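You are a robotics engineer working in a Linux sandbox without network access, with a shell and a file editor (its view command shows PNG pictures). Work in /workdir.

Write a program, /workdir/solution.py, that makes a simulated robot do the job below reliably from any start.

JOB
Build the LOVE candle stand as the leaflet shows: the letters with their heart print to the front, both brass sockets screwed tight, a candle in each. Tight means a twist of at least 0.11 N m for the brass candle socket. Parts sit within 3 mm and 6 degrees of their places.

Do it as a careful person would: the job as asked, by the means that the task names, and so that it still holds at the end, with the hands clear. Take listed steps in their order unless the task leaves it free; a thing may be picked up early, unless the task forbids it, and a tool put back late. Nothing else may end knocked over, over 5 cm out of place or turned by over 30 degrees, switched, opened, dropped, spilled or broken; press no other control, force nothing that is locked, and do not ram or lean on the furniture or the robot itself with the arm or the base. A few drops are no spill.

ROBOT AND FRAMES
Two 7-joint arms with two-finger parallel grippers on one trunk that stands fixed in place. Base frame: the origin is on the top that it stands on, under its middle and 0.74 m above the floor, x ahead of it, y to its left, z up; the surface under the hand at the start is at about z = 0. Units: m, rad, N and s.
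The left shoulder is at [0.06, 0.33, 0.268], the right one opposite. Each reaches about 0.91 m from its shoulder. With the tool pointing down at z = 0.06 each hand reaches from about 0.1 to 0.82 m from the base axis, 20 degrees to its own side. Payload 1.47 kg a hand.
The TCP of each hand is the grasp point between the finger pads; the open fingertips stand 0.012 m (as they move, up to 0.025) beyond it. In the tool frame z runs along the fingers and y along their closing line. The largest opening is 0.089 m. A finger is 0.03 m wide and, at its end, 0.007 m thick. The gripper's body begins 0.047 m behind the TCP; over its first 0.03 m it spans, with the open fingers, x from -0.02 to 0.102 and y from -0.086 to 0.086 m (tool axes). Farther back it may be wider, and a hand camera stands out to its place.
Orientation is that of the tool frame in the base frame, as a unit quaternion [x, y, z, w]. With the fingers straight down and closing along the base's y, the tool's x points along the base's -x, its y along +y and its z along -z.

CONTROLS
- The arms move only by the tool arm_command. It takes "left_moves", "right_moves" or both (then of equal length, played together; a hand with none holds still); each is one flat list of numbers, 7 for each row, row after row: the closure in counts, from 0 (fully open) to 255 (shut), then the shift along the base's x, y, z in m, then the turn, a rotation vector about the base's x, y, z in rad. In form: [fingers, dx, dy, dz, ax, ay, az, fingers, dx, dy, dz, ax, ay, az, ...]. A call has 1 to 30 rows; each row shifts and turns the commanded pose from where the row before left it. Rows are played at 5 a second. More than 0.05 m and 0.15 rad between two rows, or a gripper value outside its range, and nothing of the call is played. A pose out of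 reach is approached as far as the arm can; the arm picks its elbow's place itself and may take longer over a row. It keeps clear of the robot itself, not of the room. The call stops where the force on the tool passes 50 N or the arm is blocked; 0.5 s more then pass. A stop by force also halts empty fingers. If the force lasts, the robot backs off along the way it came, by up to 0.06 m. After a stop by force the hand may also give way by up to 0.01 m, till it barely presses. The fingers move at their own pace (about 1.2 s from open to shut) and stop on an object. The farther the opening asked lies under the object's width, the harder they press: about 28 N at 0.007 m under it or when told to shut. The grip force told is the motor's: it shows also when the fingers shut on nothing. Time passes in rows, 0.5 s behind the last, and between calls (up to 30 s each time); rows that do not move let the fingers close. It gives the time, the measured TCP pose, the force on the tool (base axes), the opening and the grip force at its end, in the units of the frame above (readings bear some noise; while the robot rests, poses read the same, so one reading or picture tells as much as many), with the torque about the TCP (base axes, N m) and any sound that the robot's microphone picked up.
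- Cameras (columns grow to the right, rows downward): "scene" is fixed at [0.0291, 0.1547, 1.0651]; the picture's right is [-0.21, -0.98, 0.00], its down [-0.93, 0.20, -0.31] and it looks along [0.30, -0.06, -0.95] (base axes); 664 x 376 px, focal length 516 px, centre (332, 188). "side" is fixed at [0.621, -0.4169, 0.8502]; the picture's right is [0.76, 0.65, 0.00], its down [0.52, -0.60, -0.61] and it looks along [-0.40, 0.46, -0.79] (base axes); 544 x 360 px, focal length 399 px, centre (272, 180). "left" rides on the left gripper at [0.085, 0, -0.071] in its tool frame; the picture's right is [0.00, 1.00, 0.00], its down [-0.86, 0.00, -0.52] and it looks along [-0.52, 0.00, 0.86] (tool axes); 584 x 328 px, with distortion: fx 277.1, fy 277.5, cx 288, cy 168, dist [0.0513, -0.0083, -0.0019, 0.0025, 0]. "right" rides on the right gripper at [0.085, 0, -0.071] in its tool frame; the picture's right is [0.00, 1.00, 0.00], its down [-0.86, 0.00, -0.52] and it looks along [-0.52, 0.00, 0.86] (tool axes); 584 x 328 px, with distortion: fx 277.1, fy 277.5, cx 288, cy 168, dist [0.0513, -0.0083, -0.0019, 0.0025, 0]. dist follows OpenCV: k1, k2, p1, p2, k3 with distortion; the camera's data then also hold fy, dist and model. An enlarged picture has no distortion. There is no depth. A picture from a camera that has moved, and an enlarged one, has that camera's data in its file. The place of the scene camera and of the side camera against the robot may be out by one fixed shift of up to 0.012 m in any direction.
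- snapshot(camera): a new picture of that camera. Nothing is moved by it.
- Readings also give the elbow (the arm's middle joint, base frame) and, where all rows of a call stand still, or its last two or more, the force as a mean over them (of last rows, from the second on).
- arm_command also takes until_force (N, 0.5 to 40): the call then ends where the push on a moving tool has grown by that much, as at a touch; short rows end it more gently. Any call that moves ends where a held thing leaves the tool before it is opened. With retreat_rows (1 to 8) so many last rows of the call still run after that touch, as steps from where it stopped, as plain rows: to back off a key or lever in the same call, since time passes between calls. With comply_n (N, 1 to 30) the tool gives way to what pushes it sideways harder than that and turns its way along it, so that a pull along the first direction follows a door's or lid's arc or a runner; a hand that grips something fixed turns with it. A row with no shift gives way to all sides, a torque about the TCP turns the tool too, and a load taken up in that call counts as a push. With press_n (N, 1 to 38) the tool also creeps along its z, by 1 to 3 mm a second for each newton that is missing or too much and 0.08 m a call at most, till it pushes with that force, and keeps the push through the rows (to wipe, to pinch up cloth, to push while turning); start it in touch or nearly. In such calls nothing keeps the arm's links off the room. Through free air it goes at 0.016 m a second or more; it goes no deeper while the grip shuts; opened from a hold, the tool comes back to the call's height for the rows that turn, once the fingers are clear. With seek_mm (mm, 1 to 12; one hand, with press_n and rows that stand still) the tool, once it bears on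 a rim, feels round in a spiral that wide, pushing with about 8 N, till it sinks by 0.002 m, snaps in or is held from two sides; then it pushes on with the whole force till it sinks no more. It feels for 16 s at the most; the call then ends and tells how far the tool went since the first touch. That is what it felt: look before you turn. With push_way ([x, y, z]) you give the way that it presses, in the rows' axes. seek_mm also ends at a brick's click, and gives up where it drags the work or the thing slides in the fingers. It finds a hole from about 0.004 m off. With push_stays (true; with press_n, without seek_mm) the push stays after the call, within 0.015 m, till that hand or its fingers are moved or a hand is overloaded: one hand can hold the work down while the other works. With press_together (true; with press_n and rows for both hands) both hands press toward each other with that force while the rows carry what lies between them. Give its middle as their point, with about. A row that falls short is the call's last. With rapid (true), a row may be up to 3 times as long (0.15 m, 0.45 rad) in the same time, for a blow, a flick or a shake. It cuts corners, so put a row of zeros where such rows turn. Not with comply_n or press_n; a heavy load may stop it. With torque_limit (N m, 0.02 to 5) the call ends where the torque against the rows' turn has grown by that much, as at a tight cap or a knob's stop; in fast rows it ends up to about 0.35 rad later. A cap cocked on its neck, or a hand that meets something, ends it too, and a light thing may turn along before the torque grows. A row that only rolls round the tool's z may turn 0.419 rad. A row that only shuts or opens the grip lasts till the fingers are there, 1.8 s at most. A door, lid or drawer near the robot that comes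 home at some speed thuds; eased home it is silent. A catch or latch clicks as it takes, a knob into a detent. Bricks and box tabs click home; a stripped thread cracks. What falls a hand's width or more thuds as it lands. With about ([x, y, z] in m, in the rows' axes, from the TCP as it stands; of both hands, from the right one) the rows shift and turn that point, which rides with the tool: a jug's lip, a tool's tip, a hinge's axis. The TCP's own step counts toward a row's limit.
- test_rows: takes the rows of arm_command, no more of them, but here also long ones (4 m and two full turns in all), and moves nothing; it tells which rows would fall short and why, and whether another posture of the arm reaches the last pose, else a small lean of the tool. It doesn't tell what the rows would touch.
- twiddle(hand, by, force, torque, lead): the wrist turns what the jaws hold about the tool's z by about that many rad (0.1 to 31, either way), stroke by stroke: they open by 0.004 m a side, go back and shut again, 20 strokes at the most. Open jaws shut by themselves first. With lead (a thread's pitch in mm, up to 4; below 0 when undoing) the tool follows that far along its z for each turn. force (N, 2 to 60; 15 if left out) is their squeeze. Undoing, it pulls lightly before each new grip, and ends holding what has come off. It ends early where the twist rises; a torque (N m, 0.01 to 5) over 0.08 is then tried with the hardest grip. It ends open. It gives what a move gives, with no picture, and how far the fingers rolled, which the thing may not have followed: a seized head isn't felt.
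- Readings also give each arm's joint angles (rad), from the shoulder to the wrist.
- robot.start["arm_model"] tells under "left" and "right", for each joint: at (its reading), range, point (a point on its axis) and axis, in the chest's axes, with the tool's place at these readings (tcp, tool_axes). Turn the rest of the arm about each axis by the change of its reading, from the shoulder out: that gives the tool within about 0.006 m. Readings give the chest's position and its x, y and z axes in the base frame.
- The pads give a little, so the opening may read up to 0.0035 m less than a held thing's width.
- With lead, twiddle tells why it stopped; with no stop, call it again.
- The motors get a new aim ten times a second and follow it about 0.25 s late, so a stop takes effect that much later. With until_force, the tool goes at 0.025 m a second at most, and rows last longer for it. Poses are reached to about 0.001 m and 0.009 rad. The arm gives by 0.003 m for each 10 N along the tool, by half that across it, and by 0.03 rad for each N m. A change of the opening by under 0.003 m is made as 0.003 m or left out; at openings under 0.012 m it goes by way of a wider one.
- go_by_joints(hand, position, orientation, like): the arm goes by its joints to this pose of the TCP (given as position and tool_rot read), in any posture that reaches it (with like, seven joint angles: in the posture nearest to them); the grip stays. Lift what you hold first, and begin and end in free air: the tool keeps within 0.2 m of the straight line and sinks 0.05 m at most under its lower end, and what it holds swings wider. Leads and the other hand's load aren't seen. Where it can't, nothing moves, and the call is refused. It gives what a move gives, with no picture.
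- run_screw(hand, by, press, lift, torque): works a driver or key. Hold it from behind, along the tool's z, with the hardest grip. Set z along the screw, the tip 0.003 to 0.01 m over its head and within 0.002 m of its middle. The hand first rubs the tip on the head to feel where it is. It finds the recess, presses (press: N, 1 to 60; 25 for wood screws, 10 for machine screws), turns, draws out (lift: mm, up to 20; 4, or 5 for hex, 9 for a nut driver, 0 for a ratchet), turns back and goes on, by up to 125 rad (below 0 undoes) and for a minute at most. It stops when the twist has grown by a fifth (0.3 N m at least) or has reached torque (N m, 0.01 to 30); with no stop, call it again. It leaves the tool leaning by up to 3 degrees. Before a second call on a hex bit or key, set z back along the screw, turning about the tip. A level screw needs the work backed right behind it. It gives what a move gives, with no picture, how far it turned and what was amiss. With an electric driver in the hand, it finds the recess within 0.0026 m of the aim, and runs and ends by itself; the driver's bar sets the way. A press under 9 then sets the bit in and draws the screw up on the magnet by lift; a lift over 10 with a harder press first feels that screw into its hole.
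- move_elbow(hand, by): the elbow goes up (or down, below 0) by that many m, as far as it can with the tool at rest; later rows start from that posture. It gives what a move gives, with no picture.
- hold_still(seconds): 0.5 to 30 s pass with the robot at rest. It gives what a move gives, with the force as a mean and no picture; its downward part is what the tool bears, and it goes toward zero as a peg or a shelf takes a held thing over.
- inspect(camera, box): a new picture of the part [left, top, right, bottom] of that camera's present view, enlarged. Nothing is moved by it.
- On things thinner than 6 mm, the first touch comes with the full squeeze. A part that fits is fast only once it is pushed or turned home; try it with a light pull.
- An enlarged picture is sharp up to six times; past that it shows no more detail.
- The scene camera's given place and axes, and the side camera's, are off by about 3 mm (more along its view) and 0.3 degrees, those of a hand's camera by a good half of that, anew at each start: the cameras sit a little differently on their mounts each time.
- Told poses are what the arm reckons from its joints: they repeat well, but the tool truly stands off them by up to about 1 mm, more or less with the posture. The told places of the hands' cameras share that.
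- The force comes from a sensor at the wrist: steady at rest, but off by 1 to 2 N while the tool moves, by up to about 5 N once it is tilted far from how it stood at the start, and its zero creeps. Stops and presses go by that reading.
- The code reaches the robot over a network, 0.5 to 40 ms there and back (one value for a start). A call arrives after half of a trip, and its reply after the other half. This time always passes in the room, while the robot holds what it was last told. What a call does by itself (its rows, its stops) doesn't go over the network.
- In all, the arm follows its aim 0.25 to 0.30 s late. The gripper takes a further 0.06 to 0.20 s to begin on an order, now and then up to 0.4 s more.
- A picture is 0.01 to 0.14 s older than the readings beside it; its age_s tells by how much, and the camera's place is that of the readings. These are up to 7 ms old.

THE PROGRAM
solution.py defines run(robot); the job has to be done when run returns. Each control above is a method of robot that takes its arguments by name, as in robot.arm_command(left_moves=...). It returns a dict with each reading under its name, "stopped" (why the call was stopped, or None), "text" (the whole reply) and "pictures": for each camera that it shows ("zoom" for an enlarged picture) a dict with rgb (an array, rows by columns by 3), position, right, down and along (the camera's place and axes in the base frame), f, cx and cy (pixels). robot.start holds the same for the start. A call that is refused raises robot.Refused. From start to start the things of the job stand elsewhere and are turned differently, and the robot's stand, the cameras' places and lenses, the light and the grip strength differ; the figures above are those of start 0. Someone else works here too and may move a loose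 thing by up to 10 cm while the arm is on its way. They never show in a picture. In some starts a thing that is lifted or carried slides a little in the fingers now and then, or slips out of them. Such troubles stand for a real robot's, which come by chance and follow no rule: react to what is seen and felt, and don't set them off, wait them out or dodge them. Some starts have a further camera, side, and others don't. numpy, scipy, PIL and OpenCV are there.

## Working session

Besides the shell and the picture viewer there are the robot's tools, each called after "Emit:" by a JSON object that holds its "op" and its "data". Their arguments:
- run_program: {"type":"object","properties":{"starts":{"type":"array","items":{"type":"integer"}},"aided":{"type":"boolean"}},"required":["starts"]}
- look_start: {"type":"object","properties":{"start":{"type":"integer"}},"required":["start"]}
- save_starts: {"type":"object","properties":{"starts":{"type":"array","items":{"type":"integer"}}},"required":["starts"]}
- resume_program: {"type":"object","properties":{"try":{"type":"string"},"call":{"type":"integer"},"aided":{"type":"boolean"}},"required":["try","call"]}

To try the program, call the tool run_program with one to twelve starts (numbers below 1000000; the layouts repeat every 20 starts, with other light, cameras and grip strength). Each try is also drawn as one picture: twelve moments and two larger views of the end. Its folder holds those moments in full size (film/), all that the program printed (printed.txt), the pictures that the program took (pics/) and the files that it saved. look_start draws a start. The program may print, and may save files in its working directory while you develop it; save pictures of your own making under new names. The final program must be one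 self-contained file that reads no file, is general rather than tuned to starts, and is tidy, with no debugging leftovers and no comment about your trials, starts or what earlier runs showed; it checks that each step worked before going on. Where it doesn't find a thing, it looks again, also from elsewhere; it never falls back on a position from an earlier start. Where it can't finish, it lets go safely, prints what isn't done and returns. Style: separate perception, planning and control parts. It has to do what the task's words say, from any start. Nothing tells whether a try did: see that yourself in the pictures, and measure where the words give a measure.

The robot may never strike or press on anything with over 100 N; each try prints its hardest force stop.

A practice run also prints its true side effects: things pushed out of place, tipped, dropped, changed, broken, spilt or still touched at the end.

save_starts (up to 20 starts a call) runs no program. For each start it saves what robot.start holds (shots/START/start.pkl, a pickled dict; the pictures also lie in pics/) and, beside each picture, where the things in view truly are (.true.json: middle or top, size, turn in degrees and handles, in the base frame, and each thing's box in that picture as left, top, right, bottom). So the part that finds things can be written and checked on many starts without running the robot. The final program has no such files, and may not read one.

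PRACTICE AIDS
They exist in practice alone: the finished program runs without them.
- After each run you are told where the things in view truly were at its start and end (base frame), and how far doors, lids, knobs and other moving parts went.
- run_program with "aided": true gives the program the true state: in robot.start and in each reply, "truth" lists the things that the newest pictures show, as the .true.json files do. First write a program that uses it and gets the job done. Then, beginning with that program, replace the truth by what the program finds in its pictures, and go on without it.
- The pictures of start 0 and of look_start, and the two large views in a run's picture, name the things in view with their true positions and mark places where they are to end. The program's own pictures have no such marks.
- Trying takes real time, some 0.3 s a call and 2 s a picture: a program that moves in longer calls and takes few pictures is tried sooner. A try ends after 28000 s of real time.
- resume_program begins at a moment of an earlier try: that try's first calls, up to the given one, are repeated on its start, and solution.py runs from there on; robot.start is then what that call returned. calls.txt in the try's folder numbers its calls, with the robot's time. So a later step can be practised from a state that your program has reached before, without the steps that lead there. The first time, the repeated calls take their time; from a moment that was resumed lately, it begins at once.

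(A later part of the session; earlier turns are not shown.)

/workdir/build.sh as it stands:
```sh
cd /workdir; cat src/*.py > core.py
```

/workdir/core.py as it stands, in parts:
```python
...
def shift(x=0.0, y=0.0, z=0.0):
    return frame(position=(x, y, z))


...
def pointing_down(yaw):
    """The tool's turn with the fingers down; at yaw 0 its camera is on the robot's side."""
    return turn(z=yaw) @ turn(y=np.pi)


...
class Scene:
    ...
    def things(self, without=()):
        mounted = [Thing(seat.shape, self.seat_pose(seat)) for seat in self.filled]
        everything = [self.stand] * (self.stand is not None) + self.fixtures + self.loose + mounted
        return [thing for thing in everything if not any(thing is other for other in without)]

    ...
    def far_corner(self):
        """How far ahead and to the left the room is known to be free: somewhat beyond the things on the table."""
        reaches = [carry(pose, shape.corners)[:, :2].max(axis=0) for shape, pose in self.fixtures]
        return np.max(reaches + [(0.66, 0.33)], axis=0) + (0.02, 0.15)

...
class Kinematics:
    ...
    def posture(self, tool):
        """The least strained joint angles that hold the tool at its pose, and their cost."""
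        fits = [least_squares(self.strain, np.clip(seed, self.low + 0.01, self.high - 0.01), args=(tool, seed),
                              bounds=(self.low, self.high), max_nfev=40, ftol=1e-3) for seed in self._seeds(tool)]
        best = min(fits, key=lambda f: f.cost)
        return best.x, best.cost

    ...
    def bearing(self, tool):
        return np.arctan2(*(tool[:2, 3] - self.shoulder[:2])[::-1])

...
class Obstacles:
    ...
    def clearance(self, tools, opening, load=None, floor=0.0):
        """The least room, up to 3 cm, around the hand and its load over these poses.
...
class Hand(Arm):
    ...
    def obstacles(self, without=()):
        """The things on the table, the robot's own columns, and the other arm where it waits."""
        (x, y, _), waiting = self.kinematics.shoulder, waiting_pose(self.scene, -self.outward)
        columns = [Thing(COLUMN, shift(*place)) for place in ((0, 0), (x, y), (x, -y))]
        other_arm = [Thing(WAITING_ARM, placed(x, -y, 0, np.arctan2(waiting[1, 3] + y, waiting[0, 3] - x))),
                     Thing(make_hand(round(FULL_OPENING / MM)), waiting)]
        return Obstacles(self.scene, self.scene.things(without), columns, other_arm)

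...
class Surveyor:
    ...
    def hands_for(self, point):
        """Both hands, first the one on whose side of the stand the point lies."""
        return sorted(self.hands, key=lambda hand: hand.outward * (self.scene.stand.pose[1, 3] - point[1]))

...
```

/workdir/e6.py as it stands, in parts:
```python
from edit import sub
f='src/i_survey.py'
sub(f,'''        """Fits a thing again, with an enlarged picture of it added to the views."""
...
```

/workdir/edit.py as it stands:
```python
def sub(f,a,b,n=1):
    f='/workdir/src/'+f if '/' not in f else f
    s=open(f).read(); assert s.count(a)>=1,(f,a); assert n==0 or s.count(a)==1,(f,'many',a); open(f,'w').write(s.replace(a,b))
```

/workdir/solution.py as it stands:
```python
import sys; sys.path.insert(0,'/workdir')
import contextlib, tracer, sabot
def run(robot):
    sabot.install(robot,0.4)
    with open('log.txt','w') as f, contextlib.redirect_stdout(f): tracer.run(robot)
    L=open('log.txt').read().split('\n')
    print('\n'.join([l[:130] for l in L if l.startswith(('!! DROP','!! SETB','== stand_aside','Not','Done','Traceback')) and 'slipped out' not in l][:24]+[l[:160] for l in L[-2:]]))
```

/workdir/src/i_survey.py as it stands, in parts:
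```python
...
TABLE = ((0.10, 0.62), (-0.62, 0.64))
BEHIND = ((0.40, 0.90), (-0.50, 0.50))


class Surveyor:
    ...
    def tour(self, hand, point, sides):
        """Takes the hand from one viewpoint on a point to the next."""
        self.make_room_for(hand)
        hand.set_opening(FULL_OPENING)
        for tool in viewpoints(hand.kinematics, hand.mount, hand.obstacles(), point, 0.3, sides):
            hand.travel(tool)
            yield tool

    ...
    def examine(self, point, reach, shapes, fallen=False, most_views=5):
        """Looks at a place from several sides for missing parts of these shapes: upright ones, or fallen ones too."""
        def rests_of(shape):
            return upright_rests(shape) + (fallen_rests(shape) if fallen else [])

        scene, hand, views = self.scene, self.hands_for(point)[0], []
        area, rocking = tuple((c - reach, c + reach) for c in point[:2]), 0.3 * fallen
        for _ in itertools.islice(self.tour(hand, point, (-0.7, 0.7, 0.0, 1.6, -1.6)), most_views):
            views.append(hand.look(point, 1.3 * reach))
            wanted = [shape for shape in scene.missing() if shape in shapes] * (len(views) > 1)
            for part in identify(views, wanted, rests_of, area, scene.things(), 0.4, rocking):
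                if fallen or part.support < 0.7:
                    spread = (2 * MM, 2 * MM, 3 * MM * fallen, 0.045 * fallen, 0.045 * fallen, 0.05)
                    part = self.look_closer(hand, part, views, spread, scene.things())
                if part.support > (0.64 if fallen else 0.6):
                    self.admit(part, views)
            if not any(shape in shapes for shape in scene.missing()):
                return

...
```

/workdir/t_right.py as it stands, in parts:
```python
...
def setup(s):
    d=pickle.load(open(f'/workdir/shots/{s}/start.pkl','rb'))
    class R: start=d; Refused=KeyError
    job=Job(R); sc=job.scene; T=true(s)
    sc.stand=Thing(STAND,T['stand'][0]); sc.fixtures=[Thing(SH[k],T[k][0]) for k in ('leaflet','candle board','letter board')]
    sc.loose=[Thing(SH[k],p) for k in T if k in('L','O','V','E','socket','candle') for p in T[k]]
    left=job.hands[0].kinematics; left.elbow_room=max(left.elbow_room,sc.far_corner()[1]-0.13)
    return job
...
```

```bash
cd /workdir && cat t_right.py | head -40; cat > t_far.py <<'EOF'
from t_right import *
np.set_printoptions(precision=2,suppress=True,linewidth=200)
job=setup(8); sc=job.scene
print(sc.far_corner(),[ (t.shape.name,t.middle) for t in sc.things()])
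for p in [(0.55,-0.3,.02),(0.55,-0.15,.02),(0.55,0.0,.02),(0.55,0.3,.02),(0.62,-0.3,.02),(0.62,0.3,.02)]:
    p=np.array(p); h=job.surveyor.hands_for(p)[0]; K=h.kinematics; ob=h.obstacles(); o=[]
    for side in (-.7,.7,0,1.6,-1.6):
        tool = pointing_down(K.bearing(shift(*p)) + np.pi + side)
        camera = tool @ h.mount
        tool = shift(*(p - 0.3 * camera[:3, 2] - camera[:3, 3])) @ tool
        o.append((round(ob.clearance([tool],FULL_OPENING),3),round(K.posture(tool)[1],1)))
    print(p,h.side,o)
EOF
python t_far.py; grep -n "Setback\|sweep\|examine" runs/046_start328/printed.txt | tail -60
```

```text
from data import *
import sys,time
from multiprocessing import Pool
def setup(s):
    d=pickle.load(open(f'/workdir/shots/{s}/start.pkl','rb'))
    class R: start=d; Refused=KeyError
    job=Job(R); sc=job.scene; T=true(s)
    sc.stand=Thing(STAND,T['stand'][0]); sc.fixtures=[Thing(SH[k],T[k][0]) for k in ('leaflet','candle board','letter board')]
    sc.loose=[Thing(SH[k],p) for k in T if k in('L','O','V','E','socket','candle') for p in T[k]]
    left=job.hands[0].kinematics; left.elbow_room=max(left.elbow_room,sc.far_corner()[1]-0.13)
    return job
def one(i):
    rng=np.random.default_rng(i); s=rng.integers(20); job=setup(s); sc=job.scene
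    k=rng.integers(8)
    for seat in SEATS[:k+1]:
        part=[p for p in sc.loose if p.shape is seat.shape][0]; src=part.middle; sc.loose.remove(part)
        if seat is not SEATS[k]: sc.filled.append(seat)
    shape=SEATS[k].shape; rests=fallen_rests(shape); rests=rests+[r for r in rests if abs(r[2,1])>0.9]*2
    while True:
        c=src+(sc.seat_pose(seat)[:3,3]-src)*rng.random()+rng.normal(size=3)*0.05
        pl=np.array([[c[0],c[1],0,rng.random()*6.28]]); pl[:,2]=ground_under(pl,sc.things())
        part=Thing(shape,spread_over(shape,rests[rng.integers(len(rests))],pl)[0])
        P=carry(part.pose,shape.skin)
        if all(min(so.distance(carry(inverse(p),P)).min() for so in sh.solids)>-1e-4 for sh,p in sc.things()): break
    free=lambda part: all(min(so.distance(carry(inverse(p),carry(part.pose,shape.skin))).min() for so in sh.solids)>-1e-4 for sh,p in sc.things()) and ground_under(part.middle[None],sc.things())[0]==pl[0,2]
    a=rng.random()*6.28
    for _ in range(60*(i%3>0)):
        nxt=Thing(shape,shift(2*MM*np.cos(a),2*MM*np.sin(a))@part.pose)
        if not free(nxt): break
        part=nxt
    o=f'{i} lay{s} {shape.name} {part.middle.round(2)} t{np.degrees(tilt_of(part.pose)):.0f}'; t=time.time()
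    for step in range(5):
        opts=[]
        for h in job.surveyor.hands_for(part.middle):
            ob=h.obstacles(); opts.append((plan_righting(h.kinematics,ob,part,free_spots(sc,h.kinematics,ob)),h))
        pl,h=min(opts,key=lambda o:o[0].cost)
        if pl.grasp is None:
            d,h=min(((plan_drag(h.kinematics,h.obstacles(),part),h) for h in job.hands),key=lambda o:o[0].cost)
            if d.start is None: o+=' | NONE'; break
            w=(d.end-d.start)[:3,3]; o+=f' | drag {h.side[0]} {d.cost:.1f} {(w[:2]*1e3).round()}'
[0.68 0.61] [('stand', array([0.26, 0.04, 0.01])), ('leaflet', array([0.55, 0.07, 0.13])), ('candle board', array([ 0.31, -0.24,  0.01])), ('letter board', array([0.29, 0.36, 0.01])), ('L', array([0.35, 0.31, 0.05])), ('O', array([0.24, 0.31, 0.05])), ('V', array([0.35, 0.41, 0.05])), ('E', array([0.24, 0.41, 0.05])), ('candle', array([ 0.36, -0.2 ,  0.06])), ('candle', array([ 0.36, -0.29,  0.06])), ('socket', array([ 0.27, -0.2 ,  0.03])), ('socket', array([ 0.28, -0.3 ,  0.03]))]
[ 0.55 -0.3   0.02] right [(np.float64(-0.039), np.float64(0.0)), (np.float64(-0.027), np.float64(0.0)), (np.float64(-0.064), np.float64(0.0)), (np.float64(0.03), np.float64(0.0)), (np.float64(0.03), np.float64(0.0))]
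[ 0.55 -0.15  0.02] right [(np.float64(-0.06), np.float64(0.0)), (np.float64(-0.012), np.float64(0.0)), (np.float64(-0.06), np.float64(0.0)), (np.float64(0.001), np.float64(0.0)), (np.float64(0.021), np.float64(0.0))]
[0.55 0.   0.02] right [(np.float64(-0.065), np.float64(0.0)), (np.float64(-0.012), np.float64(0.0)), (np.float64(-0.044), np.float64(0.1)), (np.float64(0.007), np.float64(0.0)), (np.float64(-0.012), np.float64(0.0))]
[0.55 0.3  0.02] left [(np.float64(-0.026), np.float64(0.0)), (np.float64(-0.04), np.float64(0.0)), (np.float64(-0.065), np.float64(0.0)), (np.float64(0.03), np.float64(0.0)), (np.float64(-0.014), np.float64(0.0))]
[ 0.62 -0.3   0.02] right [(np.float64(-0.108), np.float64(0.0)), (np.float64(-0.098), np.float64(0.0)), (np.float64(-0.134), np.float64(0.0)), (np.float64(-0.022), np.float64(0.0)), (np.float64(-0.027), np.float64(0.0))]
[0.62 0.3  0.02] left [(np.float64(-0.097), np.float64(0.0)), (np.float64(-0.109), np.float64(0.0)), (np.float64(-0.135), np.float64(0.0)), (np.float64(-0.029), np.float64(0.0)), (np.float64(-0.021), np.float64(0.0))]
```

```bash
cd /workdir && grep -n "def make_hand" -A22 src/b_shapes.py; grep -n "def pointing_down" -A6 src/a_geometry.py; grep -n "def heading_of" -A6 src/a_geometry.py; tail -30 runs/046_start328/printed.txt | cut -c1-200
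```

```text
215:def make_hand(opening_mm, with_body=True):
216-    """The fingers with their links, and the gripper's body, wrist and camera, in the tool frame."""
217-    half, tip = opening_mm * MM / 2, finger_reach(opening_mm * MM)
218-
219-    def finger(side, *sections):
220-        return np.vstack([block((-x, x), (side * half, side * (half + y)), (tip - z,)) for x, y, z in sections])
221-
222-    solids = [finger(s, (0.015, 0.008, 0), (0.015, 0.014, 0.010), (0.016, 0.016, 0.040)) for s in (-1, 1)]
223-    solids += [finger(s, (0.016, 0.016, 0.036), (0.018, 0.028, 0.046), (0.02, 0.044, 0.085)) for s in (-1, 1)]
224-    if with_body:
225-        solids += [block((-0.02, 0.02), (-half - 0.042, half + 0.042), (-0.077, -0.047)),
226-                   block((0.0, 0.044), (-0.05, 0.05), (-0.08, -0.063)),
227-                   block((-0.04, 0.044), (-0.065, 0.065), (-0.18, -0.077)),
228-                   block((0.06, 0.125), (-0.025, 0.025), (-0.14, -0.062)),
229-                   drum((0.06, -0.18), (0.06, -0.30))]
230-    return Shape("hand", "black", solids)
231-
232-
233-COLUMN = Shape("column", "grey", [drum((0.055, 0), (0.055, 0.32))], grain=15 * MM)
234-WAITING_ARM = Shape("arm", "grey", [drum((0.11, 0.2), (0.11, 0.6)), block((0, 0.42), (-0.07, 0.07), (0.48, 0.62))],
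235-                    grain=20 * MM)
236-STAND, LEAFLET, SOCKET, CANDLE, LETTERS = make_stand(), make_leaflet(), make_socket(), make_candle(), make_letters()
237-LETTER_BOARD, CANDLE_BOARD = make_board("letter board", 0.20), make_board("candle board", 0.18)
112:def pointing_down(yaw):
113-    """The tool's turn with the fingers down; at yaw 0 its camera is on the robot's side."""
114-    return turn(z=yaw) @ turn(y=np.pi)
115-
116-
117-def heading_of(tool):
118-    """The yaw of a tool, also of a leaning one, as pointing_down takes it."""
117:def heading_of(tool):
118-    """The yaw of a tool, also of a leaning one, as pointing_down takes it."""
119-    x, y, z, w = Rotation.from_matrix((tool @ turn(y=np.pi))[:3, :3]).as_quat()
120-    return wrap(2 * np.arctan2(z, w))
121-
122-
!! DROP socket by the L 2/35 [ 0.267 -0.201  0.091]
!! DROP letter L 8/13 [0.288 0.192 0.139]
== stand_aside t699 
== stand_aside t766 
!! SETBACK in take the O is not where it was
!! DROP letter V 14/20 [0.304 0.125 0.189]
== stand_aside t1106 
!! DROP letter E 4/22 [0.243 0.41  0.189]
!! DROP candle by the L 5/24 [ 0.361 -0.291  0.221]
!! SETBACK in take_fallen the fingers missed the candle
!! SETBACK in fill the candle by the E is not to be seen
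!! SETBACK in fill the candle by the E is not to be seen
!! SETBACK in fill the candle by the E is not to be seen
!! SETBACK in take_fallen the fingers missed the candle
!! SETBACK in fill the candle by the E is not to be seen
Not done: candle by the E
max left elbow over room 0.000 t 2984.1
```

```bash
cd /workdir && sed -i 's/for side in (-.7,.7,0,1.6,-1.6):/for side in (1.6,-1.6,2.0,-2.0,2.3,-2.3,2.6,-2.6):/; s/o.append((round(ob.clearance(\[tool\],FULL_OPENING),3),round(K.posture(tool)\[1\],1)))/o.append("%.3f|%.1f"%(ob.clearance([tool],FULL_OPENING),K.posture(tool)[1]))/' t_far.py && python t_far.py
```

```text
[0.68 0.61] [('stand', array([0.26, 0.04, 0.01])), ('leaflet', array([0.55, 0.07, 0.13])), ('candle board', array([ 0.31, -0.24,  0.01])), ('letter board', array([0.29, 0.36, 0.01])), ('L', array([0.35, 0.31, 0.05])), ('O', array([0.24, 0.31, 0.05])), ('V', array([0.35, 0.41, 0.05])), ('E', array([0.24, 0.41, 0.05])), ('candle', array([ 0.36, -0.2 ,  0.06])), ('candle', array([ 0.36, -0.29,  0.06])), ('socket', array([ 0.27, -0.2 ,  0.03])), ('socket', array([ 0.28, -0.3 ,  0.03]))]
[ 0.55 -0.3   0.02] right ['0.030|0.0', '0.030|0.0', '0.030|0.0', '0.030|0.0', '0.030|0.0', '0.030|0.0', '0.030|0.0', '0.030|0.0']
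[ 0.55 -0.15  0.02] right ['0.001|0.0', '0.021|0.0', '0.019|0.0', '0.030|0.0', '0.030|0.0', '0.030|0.0', '0.030|0.0', '0.030|0.0']
[0.55 0.   0.02] right ['0.007|0.0', '-0.012|0.0', '0.025|0.0', '-0.014|0.0', '0.030|0.0', '-0.007|0.0', '0.030|0.0', '0.005|0.0']
[0.55 0.3  0.02] left ['0.030|0.0', '-0.014|0.0', '0.030|0.0', '-0.004|0.0', '0.030|0.0', '0.007|0.0', '0.030|0.0', '0.023|0.0']
[ 0.62 -0.3   0.02] right ['-0.022|0.0', '-0.027|0.0', '0.007|0.0', '-0.001|0.0', '0.030|0.0', '0.026|0.0', '0.030|0.0', '0.030|0.0']
[0.62 0.3  0.02] left ['-0.029|0.0', '-0.021|0.0', '-0.002|0.0', '-0.013|0.0', '0.023|0.0', '-0.013|0.0', '0.008|0.0', '-0.013|0.0']
```

```bash
cd /workdir && python - <<'EOF'
from edit import sub
sub('src/i_survey.py','''self.tour(hand, point, (-0.7, 0.7, 0.0, 1.6, -1.6)), most_views)''','''self.tour(hand, point, SIDES), most_views)''')
sub('src/i_survey.py','''BEHIND = ((0.40, 0.90), (-0.50, 0.50))
''','''BEHIND = ((0.40, 0.90), (-0.50, 0.50))
SIDES = (-0.7, 0.7, 0.0, 1.6, -1.6, 2.3, -2.3, 2.8, -2.8)
''')
EOF
sh build.sh; cat shim_resume2.py; cat resume.json; grep -n "" runs/046_start328/calls.txt | awk -F'[ :]+' '{print}' | cut -c1-120 | sed -n '1p;1000p;1200p;1400p'; wc -l runs/046_start328/calls.txt; ls runs/046_start328; ls shots | tr '\n' ' '
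```

```text
import sys; sys.path.insert(0,'/workdir')
import contextlib, tracer, pickle, core, numpy as np, traceback, re, json
from core import *
from show import trace, blk
def go(robot):
    run,k,upto,place=min(json.load(open('/workdir/resume.json')),key=lambda c:abs(c[4]-robot.start['time_s']))[:4]
    now=robot.start; spy=tracer.Spy(robot); spy.start=pickle.load(open(f'/workdir/shots/{run.split("start")[1]}/start.pkl','rb'))
    job=Job(spy); sc=job.scene; job.hands[0].readings.update({k:v for k,v in now.items() if k!='pictures'})
    V,L=trace(run)
    cal=[l for l in open(f'/workdir/runs/{run}/log.txt') if l.startswith('   cal')]
    for h,ls in zip(job.hands,(cal[:2],cal[2:4])):
        l=max(ls,key=lambda l:float(l.split()[1][1:])); a,b=[np.array(x.split(),float) for x in re.findall(r'\[([^\]]*)\]',l)]
        h.mount_error=nudge(np.r_[a*MM,b]); h.calibrated=True; h.aim=h.tool
    sc.stand=Thing(STAND,[e for e in L if e['kind']=='fit' and e['shape']=='stand'][-1]['pose']); sc.filled=list(SEATS[:k])
    job.undone=lambda:[s for s in SEATS[:upto] if s not in sc.filled]
    sv=job.surveyor.survey; job.surveyor.survey=lambda p:sv(np.array(place) if p is None else p)
    sc.fixtures=[t for t in blk([e for e in L if e['kind']=='fit' and e['shape']=='stand'][-1]) if t.shape in BOARDS+(LEAFLET,)]
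    job.build(); job.finish()
def run(robot):
    with open('log.txt','w') as f, contextlib.redirect_stdout(f):
        try: go(robot)
        except Exception: print(traceback.format_exc())
        tracer.dump()
    L=open('log.txt').read().split('\n')
    print('\n'.join([l[:130] for l in L if l.startswith(('!! DROP','!! SETB','!! |','== stand_aside','== drag','Not','Done','Traceback'))][:24]+[l[:160] for l in L[-3:]]))
[["040_start311",1,2,[0.394,-0.345,0.1],416],["040_start302",6,7,[0.246,-0.084,0.1],780]]
1:1 0.8 s arm_command
1000:1000 1518.6 s arm_command
1200:1200 1768.3 s arm_command
1400:1400 2018.6 s inspect
2166 runs/046_start328/calls.txt
calls.txt
film
film.png
log.txt
pics
printed.txt
solution.py
trace.pkl
0 1 10 11 12 129 13 14 15 150 16 163 17 18 19 2 218 3 302 311 4 5 6 7 8 9 
```

```bash
cd /workdir && grep -n "DROP candle\|SETBACK\|== survey\|== fill" runs/046_start328/log.txt | sed -n 14,40p | cut -c1-160; awk '$2>1290 && $2<1345' runs/046_start328/calls.txt | tr '\n' ';'
```

```text
553:== fill t1152 letter V
566:!! SETBACK in carry_to the E has slipped out of the fingers
604:== survey t1225 
652:== fill t1283 letter E
665:!! DROP candle by the L 5/24 [ 0.361 -0.291  0.221]
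667:!! SETBACK in carry_to the candle has slipped out of the fingers
729:== survey t1412 
732:!! SETBACK in take_fallen the fingers missed the candle
904:== survey t1788 
933:== fill t1828 candle by the L
934:!! SETBACK in fill the candle by the E is not to be seen
1112:== survey t2168 
1113:!! SETBACK in fill the candle by the E is not to be seen
1287:== survey t2513 
1288:!! SETBACK in fill the candle by the E is not to be seen
1360:== survey t2621 
1363:!! SETBACK in take_fallen the fingers missed the candle
1539:== survey t2981 
1540:!! SETBACK in fill the candle by the E is not to be seen
848 1290.4 s arm_command;849 1292.6 s go_by_joints;850 1294.7 s arm_command;851 1295.8 s go_by_joints;852 1295.8 s inspect;853 1297.4 s arm_command;854 1297.4 s inspect;855 1298.4 s arm_command;856 1302.7 s arm_command;857 1302.7 s inspect;858 1303.8 s arm_command;859 1304.7 s arm_command;860 1305.6 s arm_command;861 1306.5 s arm_command;862 1307.9 s arm_command;863 1307.9 s inspect;864 1309.6 s arm_command;865 1311.4 s arm_command;866 1312.8 s arm_command;867 1314.0 s arm_command;868 1315.3 s arm_command;869 1316.8 s arm_command;870 1316.8 s snapshot;871 1318.7 s arm_command;872 1320.5 s go_by_joints;873 1320.5 s snapshot;874 1322.8 s go_by_joints;875 1322.8 s snapshot;876 1325.1 s go_by_joints;877 1327.8 s go_by_joints;878 1327.8 s snapshot;879 1330.6 s go_by_joints;880 1334.6 s snapshot;881 1336.7 s arm_command;882 1339.4 s go_by_joints;883 1339.4 s inspect;884 1339.4 s inspect;885 1341.0 s go_by_joints;886 1341.0 s inspect;887 1341.0 s inspect;888 1343.1 s arm_command;
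```

Emit:
{"op": "save_starts", "data": {"starts": [328]}}

```text
shots/328: start.pkl, pics/000_scene.true.json, pics/000_right.true.json, pics/000_left.true.json, pics/000_side.true.json
```

```bash
cd /workdir && echo '[["046_start328",6,8,[0.361,-0.291,0.1],1318]]' > resume.json && cp shim_resume2.py solution.py
```

```text
(no output)
```

Emit:
{"op": "resume_program", "data": {"try": "046_start328", "call": 871, "aided": true}}

```text
start 328: the program ran to its end; ended at 2059 s after 439 calls; force stops 0; side effects: none; picture: runs/048_start328/film.png
truly, at the start (base frame, m): letter stand middle [0.264, 0.04, 0.017], turned -72.0 degrees; block letter l middle [0.35, 0.31, 0.045], turned -90.0 degrees; block letter o middle [0.24, 0.31, 0.045], turned -90.0 degrees; block letter v middle [0.35, 0.41, 0.045], turned -90.0 degrees; block letter e middle [0.24, 0.41, 0.045], turned -90.0 degrees; battery taper candle middle [0.362, -0.2, 0.063], turned -90.0 degrees; battery taper candle middle [0.362, -0.29, 0.063], turned -90.0 degrees; brass candle socket middle [0.267, -0.2, 0.032], turned -90.0 degrees; brass candle socket middle [0.276, -0.297, 0.032], turned -36.0 degrees; leaflet middle [0.551, 0.074, 0.133], turned -86.0 degrees; letter board middle [0.295, 0.36, 0.008], turned -90.0 degrees; candle board middle [0.312, -0.245, 0.008], turned -90.0 degrees
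truly, at the end (base frame, m): letter stand middle [0.268, 0.037, 0.017], turned -73.0 degrees; block letter l middle [0.249, 0.122, 0.057], turned -72.0 degrees; block letter o middle [0.267, 0.066, 0.057], turned -72.0 degrees; block letter v middle [0.284, 0.012, 0.057], turned -73.0 degrees; block letter e middle [0.301, -0.044, 0.057], turned -72.0 degrees; battery taper candle middle [0.223, 0.18, 0.099], turned -23.0 degrees; battery taper candle middle [0.313, -0.106, 0.099], turned -108.0 degrees; brass candle socket middle [0.223, 0.18, 0.044], turned 168.0 degrees; brass candle socket middle [0.313, -0.107, 0.044], turned -43.0 degrees; letter board middle [0.295, 0.36, 0.008], turned -90.0 degrees; candle board middle [0.312, -0.245, 0.008], turned -90.0 degrees; leaflet middle [0.551, 0.074, 0.133], turned -86.0 degrees
!! SETBACK in take_fallen the fingers missed the candle
!! SETBACK in take_fallen the fingers missed the candle
== stand_aside t1852 
== stand_aside t1903 
== stand_aside t1960 
Done.
 go_by_joints t2059 r tool(420.2 -363.0 300.2 h-180) w88.8 ey-0.34 j4 2.22  True
Done.
```

View /workdir/runs/048_start328/film.png

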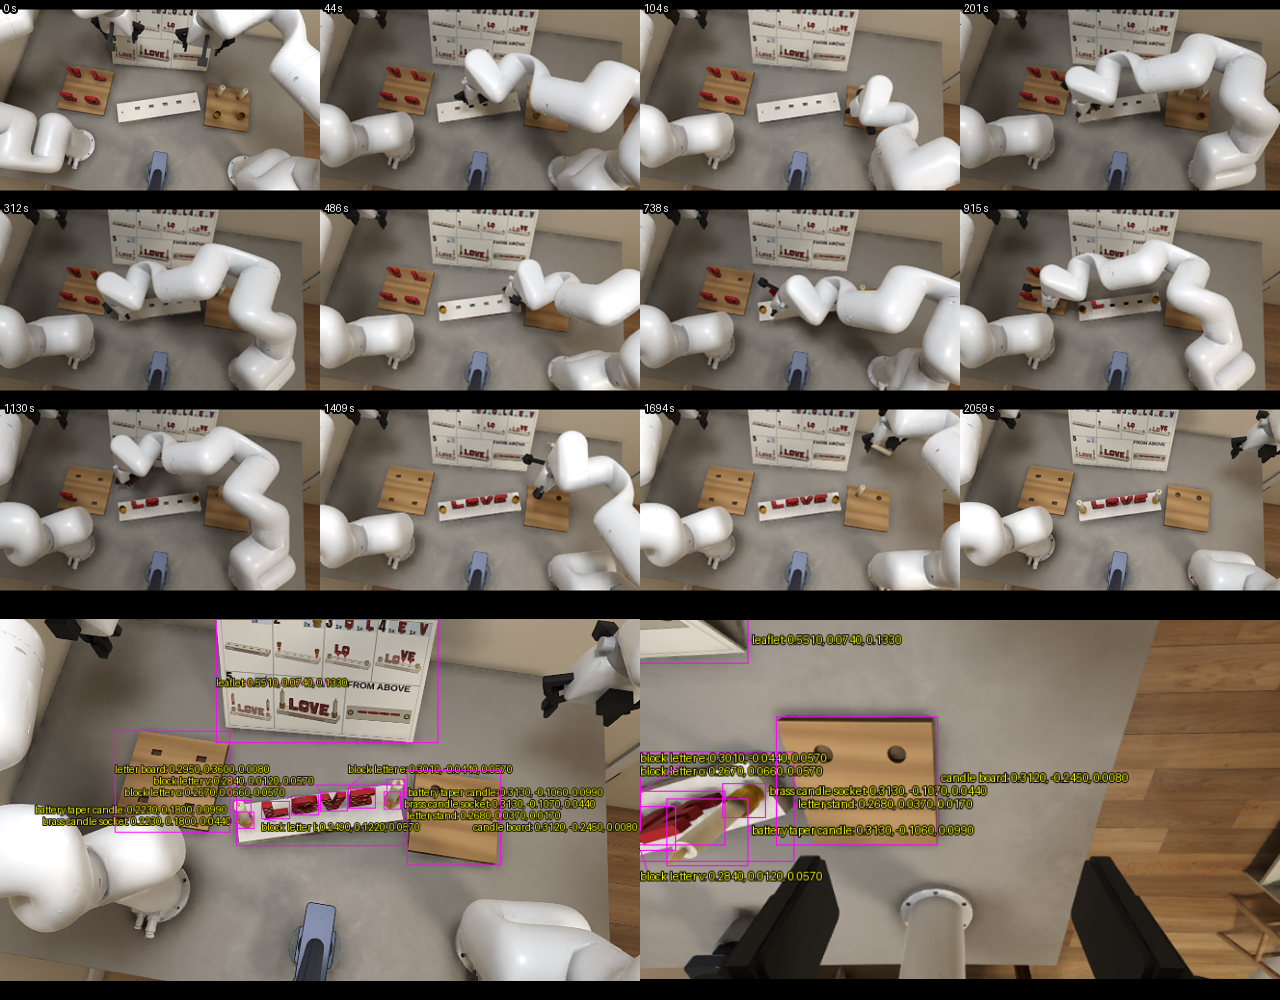

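```bash
cd /workdir && ls runs | tail -5 && sh build.sh && cp -r src src_w9a && grep -n "SETBACK\|== " runs/048_start328/log.txt | cut -c1-140 | head -30; diff -rq src src_w8b
```

```text
046_start326
046_start327
046_start328
046_start335
048_start328
26:== review_seats t1344 
36:== examine t1363 
42:== examine t1377 
49:== examine t1394 
56:== examine t1411 
61:== examine t1422 
62:== sweep t1422 candle
63:== survey t1422 
66:!! SETBACK in take_fallen the fingers missed the candle
93:== review_seats t1479 
103:== examine t1496 
111:== examine t1510 
117:== examine t1527 
123:== examine t1542 
128:== examine t1554 
129:== sweep t1554 candle
130:== survey t1554 
133:!! SETBACK in take_fallen the fingers missed the candle
161:== review_seats t1616 
171:== examine t1634 
177:== examine t1647 
183:== examine t1661 
190:== examine t1676 
197:== examine t1694 
204:== examine t1710 
210:== examine t1723 
216:== examine t1735 
223:== examine t1752 
229:== examine t1770 
234:== examine t1786 
Files src/i_survey.py and src_w8b/i_survey.py differ
```

```bash
cd /workdir && sed -n 56,66p runs/048_start328/log.txt | cut -c1-170; sed -n 123,133p runs/048_start328/log.txt | cut -c1-170; cat show.py; cat src/c_vision.py
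```

```text
== examine t1411 
 go_by_joints t1417 r tool(465.0 -449.6 220.1 h129) w88.8 ey-0.32 j4 2.22  True
 go_by_joints t1421 r tool(480.3 -359.7 219.5 h-150) w88.8 ey-0.32 j4 2.23  True
   search#28 candle 2s s0.68(268.7 -328.5 18.9 y2.6 t42.8) s0.64(364.1 -335.7 17.4 y-179.0 t93.9) s0.54(364.3 -237.8 9.5 y-178.6 t85.7)
   fit#29 candle s0.70 (268.3 -328.0 18.4 y2.6 t42.8) d [-0.4  0.5 -0.4] [ 0. -0. -0.]
== examine t1422 
== sweep t1422 candle
== survey t1422 
 go_by_joints t1443 r tool(326.4 -323.5 219.9 h-176) w40.8 ey-0.35 j4 2.52  True
 feel_down t1448 r tool(327.0 -323.9 90.2 h-176) w40.8 ey-0.34 j4 2.75  False
!! SETBACK in take_fallen the fingers missed the candle
== examine t1542 
 go_by_joints t1548 r tool(464.9 -448.7 219.8 h130) w88.8 ey-0.32 j4 2.23  True
 go_by_joints t1553 r tool(480.2 -360.9 220.0 h-150) w88.8 ey-0.32 j4 2.23  True
   search#58 candle 2s s0.73(305.3 -335.7 12.1 y-179.2 t91.6) s0.72(277.2 -295.6 27.1 y-4.4 t42.8) s0.64(366.3 -335.4 18.8 y-178.5 t93.6)
   fit#59 candle s0.70 (277.0 -296.1 26.9 y-4.3 t42.8) d [-0.2 -0.1 -0.2] [-0.2  0.1  0.2]
== examine t1554 
== sweep t1554 candle
== survey t1554 
 go_by_joints t1578 r tool(333.8 -307.7 219.9 h168) w40.4 ey-0.34 j4 2.51  True
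 feel_down t1584 r tool(335.0 -308.2 98.4 h168) w40.4 ey-0.33 j4 2.72  False
!! SETBACK in take_fallen the fingers missed the candle
import sys,glob
from dev import *
SH={s.name:s for s in [STAND,LEAFLET,SOCKET,CANDLE,*BOARDS,*LETTERS.values()]}
def trace(run):
    vs,L=pickle.load(open(glob.glob(f'/workdir/runs/{run}*/trace.pkl')[0],'rb'))
    class VV:
        def __len__(s): return len(vs)
        def __getitem__(s,i):
            d=vs[i]; t=d['told']
            v=View(dict(rgb=cv2.imdecode(d['jpg'],1),right=t[:3,0],down=t[:3,1],along=t[:3,2],position=t[:3,3],f=d['focal'][0],fy=d['focal'][1],cx=d['centre'][0]+.5,cy=d['centre'][1]+.5,dist=d['dist']),np.eye(4),[Thing(make_hand(o,False),p) for o,p in d['hand']]); v.pose=d['pose']; return v
    return VV(),L
def blk(e): return [Thing(SH[n],p) for n,p in e['blockers']]
def pic(V,e,k=-1,pose=None):
    v=V[e['views'][k]]; v.blockers+=blk(e); pose=e['pose'] if pose is None else pose
    return draw(v,[(SH[e['shape']],pose)] if pose is not None else [])
if __name__=='__main__':
    ims=[]
    for a in sys.argv[1:]:
        if 'start' in a: V,L=trace(a); continue
        if a[0]=='v': im=draw(V[int(a[1:])],[]); cv2.putText(im,a,(4,16),0,.55,(255,0,0),2); ims.append(im); continue
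        e=L[int(a)]
        for k in (range(len(e['views'])) if e['kind']=='search' else [-1]):
            im=pic(V,e,k); cv2.putText(im,f"{a} {e['shape']}",(4,16),0,.55,(255,0,0),2); ims.append(im)
    grid(ims,3 if len(ims)>4 else 2,'tmp/a.png')
# =============================================================================
# Perception: pictures, and fitting shapes to them
# =============================================================================

class View:
    """One picture with its camera model. Blockers are (shape, pose) pairs that may hide things."""

    def __init__(self, picture, mount_error=np.eye(4), blockers=()):
        self.rgb = np.asarray(picture["rgb"])
        axes = np.column_stack([picture[k] for k in ("right", "down", "along")])
        self.told = frame(Rotation.from_matrix(axes).as_matrix(), picture["position"])
        self.pose = self.told @ mount_error
        self.focal = np.array([picture["f"], picture.get("fy", picture["f"])])
        self.centre = np.array([picture["cx"], picture["cy"]]) - 0.5
        self.distortion = picture.get("dist")
        self.size = np.array(self.rgb.shape[1::-1])
        self.blockers = list(blockers)
        self.smooth = cv2.GaussianBlur(np.sqrt(self.rgb.astype(np.float32) * 255), (0, 0), 1.0)

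    def project(self, points):
        local = (np.asarray(points) - self.pose[:3, 3]) @ self.pose[:3, :3]
        depth = np.maximum(local[..., 2], 1e-3)
        x, y = np.clip(local[..., 0] / depth, -2, 2), np.clip(local[..., 1] / depth, -2, 2)
        if self.distortion is not None:
            k1, k2, p1, p2, k3 = self.distortion
            r = x * x + y * y
            gain = 1 + r * (k1 + r * (k2 + r * k3))
            x, y = (x * gain + 2 * p1 * x * y + p2 * (r + 2 * x * x),
                    y * gain + 2 * p2 * x * y + p1 * (r + 2 * y * y))
        return np.stack([x, y], axis=-1) * self.focal + self.centre

    def covers(self, pixels, border=2):
        return np.all((pixels >= border) & (pixels <= self.size - 1 - border), axis=-1)

    def pixels_per_metre(self, point):
        return self.focal[0] / np.linalg.norm(point - self.pose[:3, 3])

    def unblocked(self, points, blockers=(), margin=1.0 * MM):
        free = self.covers(self.project(points))
        for shape, pose in self.blockers + list(blockers):
            back = inverse(pose)
            free &= ~shape.hides(carry(back, self.pose[:3, 3]), carry(back, points), margin)
        return free


def sample(image, pixels):
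    """The image's values at a two-dimensional array of pixel places."""
    return cv2.remap(image, pixels.astype(np.float32), None, cv2.INTER_LINEAR, borderMode=cv2.BORDER_REPLICATE)


def visible_edges(view, shape, pose, blockers=()):
    """The shape's edge points that the view shows, and the way that each edge runs in the picture."""
    points, tangents = shape.contour(carry(inverse(pose), view.pose[:3, 3]))
    shown = view.unblocked(carry(pose, points), blockers)
    points, ahead = points[shown], points[shown] + 1e-4 * tangents[shown]
    return points, unit(view.project(carry(pose, ahead)) - view.project(carry(pose, points)))


class EdgeMatches:
    """A shape's visible edge points in one view, each paired with the nearest strong edge there."""

    def __init__(self, view, shape, pose, reach, blockers=()):
        self.points, along = visible_edges(view, shape, pose, blockers)
        self.view, self.scale = view, view.pixels_per_metre(carry(pose, shape.middle))
        self.normals, self.targets = along[:, ::-1] * (-1, 1), view.project(carry(pose, self.points))
        self.found = np.zeros(0, bool)
        if len(self.points):
            offsets, self.found = self._search(self.targets, along, max(2.0, reach * self.scale))
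            self.targets = self.targets + offsets[:, None] * self.normals

    def _search(self, pixels, along, reach):
        steps = np.arange(-np.ceil(reach) - 1.5, np.ceil(reach) + 1.6, 0.5)
        across = pixels[:, None] + steps[None, :, None] * self.normals[:, None]
        profile = sum(sample(self.view.smooth, across + k * along[:, None]) for k in (-1.5, 0, 1.5)) / 3
        strength = np.linalg.norm(profile[:, 4:] - profile[:, :-4], axis=2)
        before, here, after = strength[:, :-2], strength[:, 1:-1], strength[:, 2:]
        steps = steps[3:-3]
        peaks = (here >= before) & (here > after) & (here > 4.0) & self.view.covers(across[:, 3:-3], 1)
        merit = peaks * np.sqrt(np.minimum(here, 60)) * np.exp(-0.5 * (steps / reach) ** 2)
        best = (np.arange(len(pixels)), merit.argmax(axis=1))
        bend = np.minimum(before[best] - 2 * here[best] + after[best], -1e-6)
        return steps[best[1]] + 0.25 * (before[best] - after[best]) / bend, merit[best] > 0

    def misses(self, pose):
        """How far, in pixels, each point lies beside its edge with the shape at that pose."""
        return ((self.view.project(carry(pose, self.points)) - self.targets) * self.normals).sum(axis=1)

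    def supported(self, pose):
        return self.found & (np.abs(self.misses(pose)) < max(0.9, 0.3 * MM * self.scale))


def solve(misses, start, spread, softness):
    """Robust least squares. Each unknown is held near zero by its spread; a spread of 0 fixes it."""
    values, free = np.array(start, float), np.flatnonzero(spread)
    spread = np.asarray(spread, float)[free]
    miss = misses(values)
    slopes = np.column_stack([(misses(values + 1e-6 * np.eye(len(values))[k]) - miss) / 1e-6 for k in free])
    step = np.zeros(len(free))
    for _ in range(8):
        weight = 1 / (1 + ((miss + slopes @ step) / softness) ** 2) / (1.0 + softness) ** 2
        step = -np.linalg.solve(slopes.T @ (weight[:, None] * slopes) + np.diag(spread ** -2),
                                slopes.T @ (weight * miss) + values[free] / spread ** 2)
    values[free] += step
    return values


def narrowing(reach):
    """The search widths of a fit's rounds."""
    return list(np.geomspace(reach, 0.5 * MM, 6)) + [0.5 * MM]


def softness_of(matches, reach):
    return np.concatenate([np.full(m.found.sum(), max(0.5, 0.25 * reach * m.scale)) for m in matches])


class Thing:
    """A shape at a pose."""

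    def __init__(self, shape, pose):
        self.shape, self.pose = shape, pose

    def __iter__(self):
        return iter((self.shape, self.pose))

    @property
    def middle(self):
        return carry(self.pose, self.shape.middle)

    @property
    def top(self):
        return carry(self.pose, self.shape.corners)[:, 2].max()

    @property
    def bottom(self):
        return carry(self.pose, self.shape.corners)[:, 2].min()


class Sighting(Thing):
    """A thing as it was seen, with the share of its visible edges that the pictures bear out."""

    def __init__(self, shape, pose, views, blockers=()):
        super().__init__(shape, pose)
        supported = np.concatenate([EdgeMatches(v, shape, pose, 0.5 * MM, blockers).supported(pose) for v in views])
        self.support = supported.sum() / max(len(supported), 30)


def fit(views, shape, guess, spread, reach=3 * MM, blockers=(), pivot=None, start=None):
    """Moves a shape onto its edges, setting out from the guess or from another start.

    Spread: how far it may well lie from the guess, in shifts and turns along the pivot's axes.
    """
    pivot = guess if pivot is None else pivot
    rest = inverse(pivot) @ guess

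    def pose_for(step):
        return pivot @ nudge(step) @ rest

    step = np.zeros(6) if start is None else step_of(inverse(pivot) @ start @ inverse(rest))
    for width in narrowing(reach):
        matches = [EdgeMatches(v, shape, pose_for(step), width, blockers) for v in views]
        if sum(m.found.sum() for m in matches) < 8:
            break
        step = solve(lambda s: np.concatenate([m.misses(pose_for(s))[m.found] for m in matches]),
                     step, spread, softness_of(matches, width))
    return Sighting(shape, pose_for(step), views, blockers)


def calibrate(views, stand, blockers=()):
    """How a hand's camera truly sits on its mount, from views of the stand at several wrist turns."""
    def pose_for(values):
        for view in views:
            view.pose = view.told @ nudge(values[6:])
        return stand @ nudge(values[:6])

    def misses(values):
        pose = pose_for(values)
        return np.concatenate([m.misses(pose)[m.found] for m in matches])

    values = np.zeros(12)
    spread = [0.02, 0.02, 0.05 * MM, 0.001, 0.001, 0.1] + [1.5 * MM] * 3 + [0.004] * 3
    for width in narrowing(5 * MM) + [0.5 * MM]:
        matches = [EdgeMatches(v, STAND, pose_for(values), width, blockers) for v in views]
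        values = solve(misses, values, spread, softness_of(matches, width))
    return nudge(values[6:]), Sighting(STAND, pose_for(values), views, blockers)
```

```bash
cd /workdir && sed -n 1,174p src/d_finder.py; cat t_ph.py
```

```text
# =============================================================================
# Perception: finding things whose place is not known
# =============================================================================

def ramp(value, zero, one):
    return np.clip((value - zero) / (one - zero), 0, 1)


def likeness(view, colour, blockers=()):
    """How much each pixel looks like that colour, from -1 to 1; 0 where a blocker is in the way."""
    red, green, blue = np.moveaxis(np.log(cv2.GaussianBlur(view.rgb.astype(np.float32), (0, 0), 1.0) + 6), 2, 0)
    warm, yellow = red - green, green - blue
    grey = (np.abs(warm) + np.abs(yellow) < 0.4) & (green > 4.0)
    if grey.mean() > 0.1:
        warm, yellow = warm - np.median(warm[grey]), yellow - np.median(yellow[grey])
    bright = green - np.median(green)
    tests = {
        "red": [(warm - yellow, 0.0, 0.5)],
        "brass": [(yellow, 0.45, 0.85), (warm - yellow, 0.1, -0.1)],
        "wood": [(warm, 0.08, 0.17), (warm, 0.5, 0.35), (yellow, 0.15, 0.27), (yellow, 0.7, 0.5)],
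        "ivory": [(warm, 0.19, 0.13), (yellow, 0.04, 0.13), (bright, -0.9, -0.5)],
        "white": [(bright, 0.15, 0.5), (yellow, 0.25, 0.12)],
        "paper": [(bright, 0.0, 0.35), (yellow, 0.25, 0.12)],
    }[colour]
    alike = (2 * np.min([ramp(*test) for test in tests], axis=0) - 1).astype(np.float32)
    for shape, pose in view.blockers + [thing for thing in blockers if thing.shape not in BOARDS + (STAND,)]:
        for solid in shape.solids:
            cv2.fillConvexPoly(alike, cv2.convexHull(view.project(carry(pose, solid.corners)).astype(np.int32)), 0)
    return alike


def edge_field(view):
    """Each pixel's edge strength, 0 to 1, as a vector at twice the angle of the edge's normal."""
    gx, gy = (cv2.Sobel(view.smooth, cv2.CV_32F, *order) / 8 for order in ((1, 0), (0, 1)))
    field = np.dstack([(gx * gx - gy * gy).sum(axis=2), (2 * gx * gy).sum(axis=2)])
    return field / ((gx * gx + gy * gy).sum(axis=2, keepdims=True) + 25)


def ground_under(places, things):
    """The height of the table, a board or the stand under each place."""
    heights = np.zeros(len(places))
    for shape, pose in things:
        if shape in BOARDS + (STAND,):
            local = carry(inverse(pose), places[:, :3])[:, :2]
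            heights[np.all(np.abs(local) < shape.corners[:, :2].max(axis=0), axis=1)] = pose[2, 3]
    return heights


def read(view, image, poses, points):
    """A picture-sized image's values at the points, for each of the poses; 0 outside the picture."""
    pixels = view.project(points @ poses[:, :3, :3].transpose(0, 2, 1) + poses[:, None, :3, 3])
    return cv2.remap(image, pixels.astype(np.float32), None, cv2.INTER_LINEAR)


class Matcher:
    """Scores many poses of one shape at once, by its colour and by its edges."""

    def __init__(self, views, shape, blockers=()):
        self.views, self.shape, self.blockers = views, shape, blockers
        self.colours = [likeness(view, shape.colour, blockers) for view in views]
        self.fields = [edge_field(view) for view in views]

    def colour(self, poses, points):
        return np.mean([read(v, alike, poses, points) for v, alike in zip(self.views, self.colours)], axis=0)

    def colour_score(self, poses):
        core, halo = self.shape.probes
        return self.colour(poses, core).mean(axis=1) - 0.7 * self.colour(poses, halo).mean(axis=1)

    def edge_score(self, poses, blur):
        """For poses that all lie near the first."""
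        scores, count = np.zeros(len(poses)), 30
        for view, field in zip(self.views, self.fields):
            points, along = visible_edges(view, self.shape, poses[0], self.blockers)
            points, (tx, ty) = points[::2], along[::2].T
            if len(points):
                sigma = max(0.7, blur * view.pixels_per_metre(carry(poses[0], self.shape.middle)))
                found = read(view, cv2.GaussianBlur(field, (0, 0), sigma), poses, points) * max(1.0, sigma / 1.6)
                scores += np.tanh(found[..., 0] * (ty * ty - tx * tx) - found[..., 1] * 2 * tx * ty).sum(axis=1)
                count += len(points)
        return scores / count

    def settle(self, pose, play, pivot):
        """Improves a pose by trying random steps, each lot drawn around the best of the last.

        Play: the size of the first steps, along the pivot's axes.
        """
        dice, rest = np.random.default_rng(0), inverse(pivot) @ pose
        mean, scatter = np.zeros(6), np.diag(np.square(play))
        for _ in range(9):
            steps = np.vstack([mean, dice.multivariate_normal(mean, scatter, 400)])
            poses, sizes = pivot @ nudge(steps) @ rest, np.sqrt(scatter.diagonal())
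            blur = 0.3 * max(sizes[:3].max(), 0.4 * self.shape.radius * sizes[3:5].max())
            best = steps[np.argsort(-self.edge_score(poses, blur) - 0.1 * self.colour_score(poses))[:20]]
            mean, scatter = best.mean(axis=0), 0.7 * np.cov(best.T) + 0.3 * scatter
        return pivot @ nudge(mean) @ rest

    def likely_places(self, rest, area, step, count):
        """The few most likely (x, y, ground, yaw) of the shape at rest in an area, by its colour."""
        cells = np.array(list(itertools.product(*(np.arange(*side, step) for side in area), [0.0], [0.0])))
        cells[:, 2] = ground_under(cells, self.blockers)
        touched = [self.colour(spread_over(self.shape, rest, part), self.shape.probes[0]).max(axis=1) > 0.1
                   for part in np.array_split(cells, len(cells) // 20000 + 1)]
        cells = cells[np.concatenate(touched)][:30000]
        if not len(cells):
            return
        turns = 1 if self.shape.walls and abs(rest[2, 2]) > 0.99 else 9 if self.shape in BOARDS else 36
        layers = [cells + (0, 0, 0, yaw) for yaw in np.arange(turns) * np.pi / 18]
        places = np.vstack(layers)
        scores = np.concatenate([self.colour_score(spread_over(self.shape, rest, layer)) for layer in layers])
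        for _ in range(count):
            if scores.max() > 0.1:
                place = places[scores.argmax()]
                near = np.linalg.norm(places[:, :2] - place[:2], axis=1) < 6 * step
                scores[near & (np.abs(wrap(places[:, 3] - place[3])) < 0.6)] = 0
                yield place


def search(views, shape, rests, area, blockers=(), count=6, rocking=0.0):
    """Sightings of a shape at rest in an area, the best first. Rocking allows it some tilt, in rad."""
    matcher, sightings = Matcher(views, shape, blockers), []
    step = max(3 * MM, shape.radius / 14)
    play = [1.6 * step, 1.6 * step, rocking * shape.radius / 2, rocking, rocking, min(0.25, 0.01 / shape.radius)]
    spread = [0.01, 0.01, rocking * shape.radius / 2, rocking / 2, rocking / 2, 0.1]
    for rest in rests:
        for place in matcher.likely_places(rest, area, step, count):
            pose = spread_over(shape, rest, place[None])[0]
            pivot = shift(*carry(pose, shape.middle))
            seen = fit(views, shape, matcher.settle(pose, play, pivot), spread, 2.5 * MM, blockers, pivot)
            sightings.append(seen)
            if shape.walls and tilt_of(seen.pose) > 1.0:
                sightings.append(fit(views, shape, end_for_end(*seen), spread, 2.5 * MM, blockers, pivot))
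    return sorted((seen for seen in sightings if seen.bottom > -5 * MM), key=lambda s: -s.support)


def track(views, thing, spread, blockers):
    """Fits a thing at its known pose; if that does not convince, tries farther off."""
    shape, pose = thing
    reach, pivot = np.clip(max(spread[:3]), 2 * MM, 4 * MM), shift(*pose[:3, 3])
    seen = fit(views, shape, pose, spread, reach, blockers, pivot)
    if seen.support < 0.85:
        start = Matcher(views, shape, blockers).settle(pose, 3 * spread, pivot)
        other = fit(views, shape, pose, spread, 2 * MM, blockers, pivot, start)
        seen = other if other.support > seen.support + 0.1 else seen
    return seen


def overlap(a, b):
    """Whether two things, each with a shape and a pose, take up the same room."""
    if np.linalg.norm(a.middle - b.middle) > a.shape.radius + b.shape.radius:
        return False
    inside = [np.min([s.distance(carry(inverse(q.pose) @ p.pose, p.shape.probes[0])) for s in q.shape.solids], axis=0)
              for p, q in ((a, b), (b, a))]
    return max(np.mean(depth < 0) for depth in inside) > 0.25


def identify(views, shapes, rests_of, area, known, least, rocking=0.0):
    """Finds as many of the listed shapes as it can, the clearest first and no two in one place."""
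    wanted, found = list(shapes), []
    sightings = [seen for shape in dict.fromkeys(wanted)
                 for seen in search(views, shape, rests_of(shape), area, known, rocking=rocking)]
    while sightings:
        best = max(sightings, key=lambda s: s.support)
        if best.support < least:
            break
        if not any(overlap(best, thing) for thing in known):
            found.append(best)
            wanted.remove(best.shape)
        sightings = [Sighting(s.shape, s.pose, views, list(known) + found)
                     for s in sightings if s.shape in wanted and not overlap(s, best)]
    return found


def print_faces_front(views, letter, pose, blockers=()):
from show import *
import glob,os
from multiprocessing import Pool
def one(d):
    run=os.path.basename(os.path.dirname(d)); V,L=trace(run); out=[]
    for i,e in enumerate(L):
        if e['kind']=='fit' and len(e['views'])>2 and len(e['spread'])==6 and abs(e['spread'][2]-3*MM)<1e-9:
            sh=SH[e['shape']]; vs=[V[k] for k in e['views']]; B=blk(e); P=e['pose']
            each=[Sighting(sh,P,[v],B).support for v in vs]; al=Sighting(sh,P,vs,B).support
            if max(al,each[-1])<0.6: continue
            n=[len(visible_edges(v,sh,P,B)[0]) for v in vs]
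            col=[]
            for v in vs:
                pts=carry(P,sh.probes[0]); a=read(v,likeness(v,sh.colour,B),P[None],sh.probes[0])[0]; col.append(a.mean())
            out.append(f'{run[:3]}/{run[9:]} #{i} {sh.name} z{P[2,3]*1e3:.0f} t{np.degrees(tilt_of(P)):.0f} b{Thing(sh,P).bottom*1e3:.0f} all{al:.2f} close{each[-1]:.2f} n{n[-1]} col{np.mean(col):.2f}')
    return out
with Pool(2) as p:
    R=[l for o in p.imap(one,sorted(glob.glob('runs/03[0-9]*/trace.pkl')+glob.glob('runs/04*/trace.pkl')+glob.glob('runs/029*/trace.pkl'))) for l in o]
open('tmp/ph.txt','w').write('\n'.join(R))
print(len(R)); 
import re
for l in R:
    if float(re.search(r'all([\d.]+)',l)[1])<0.76 or float(re.search(r'col(-?[\d.]+)',l)[1])<0.2: print(l)
```

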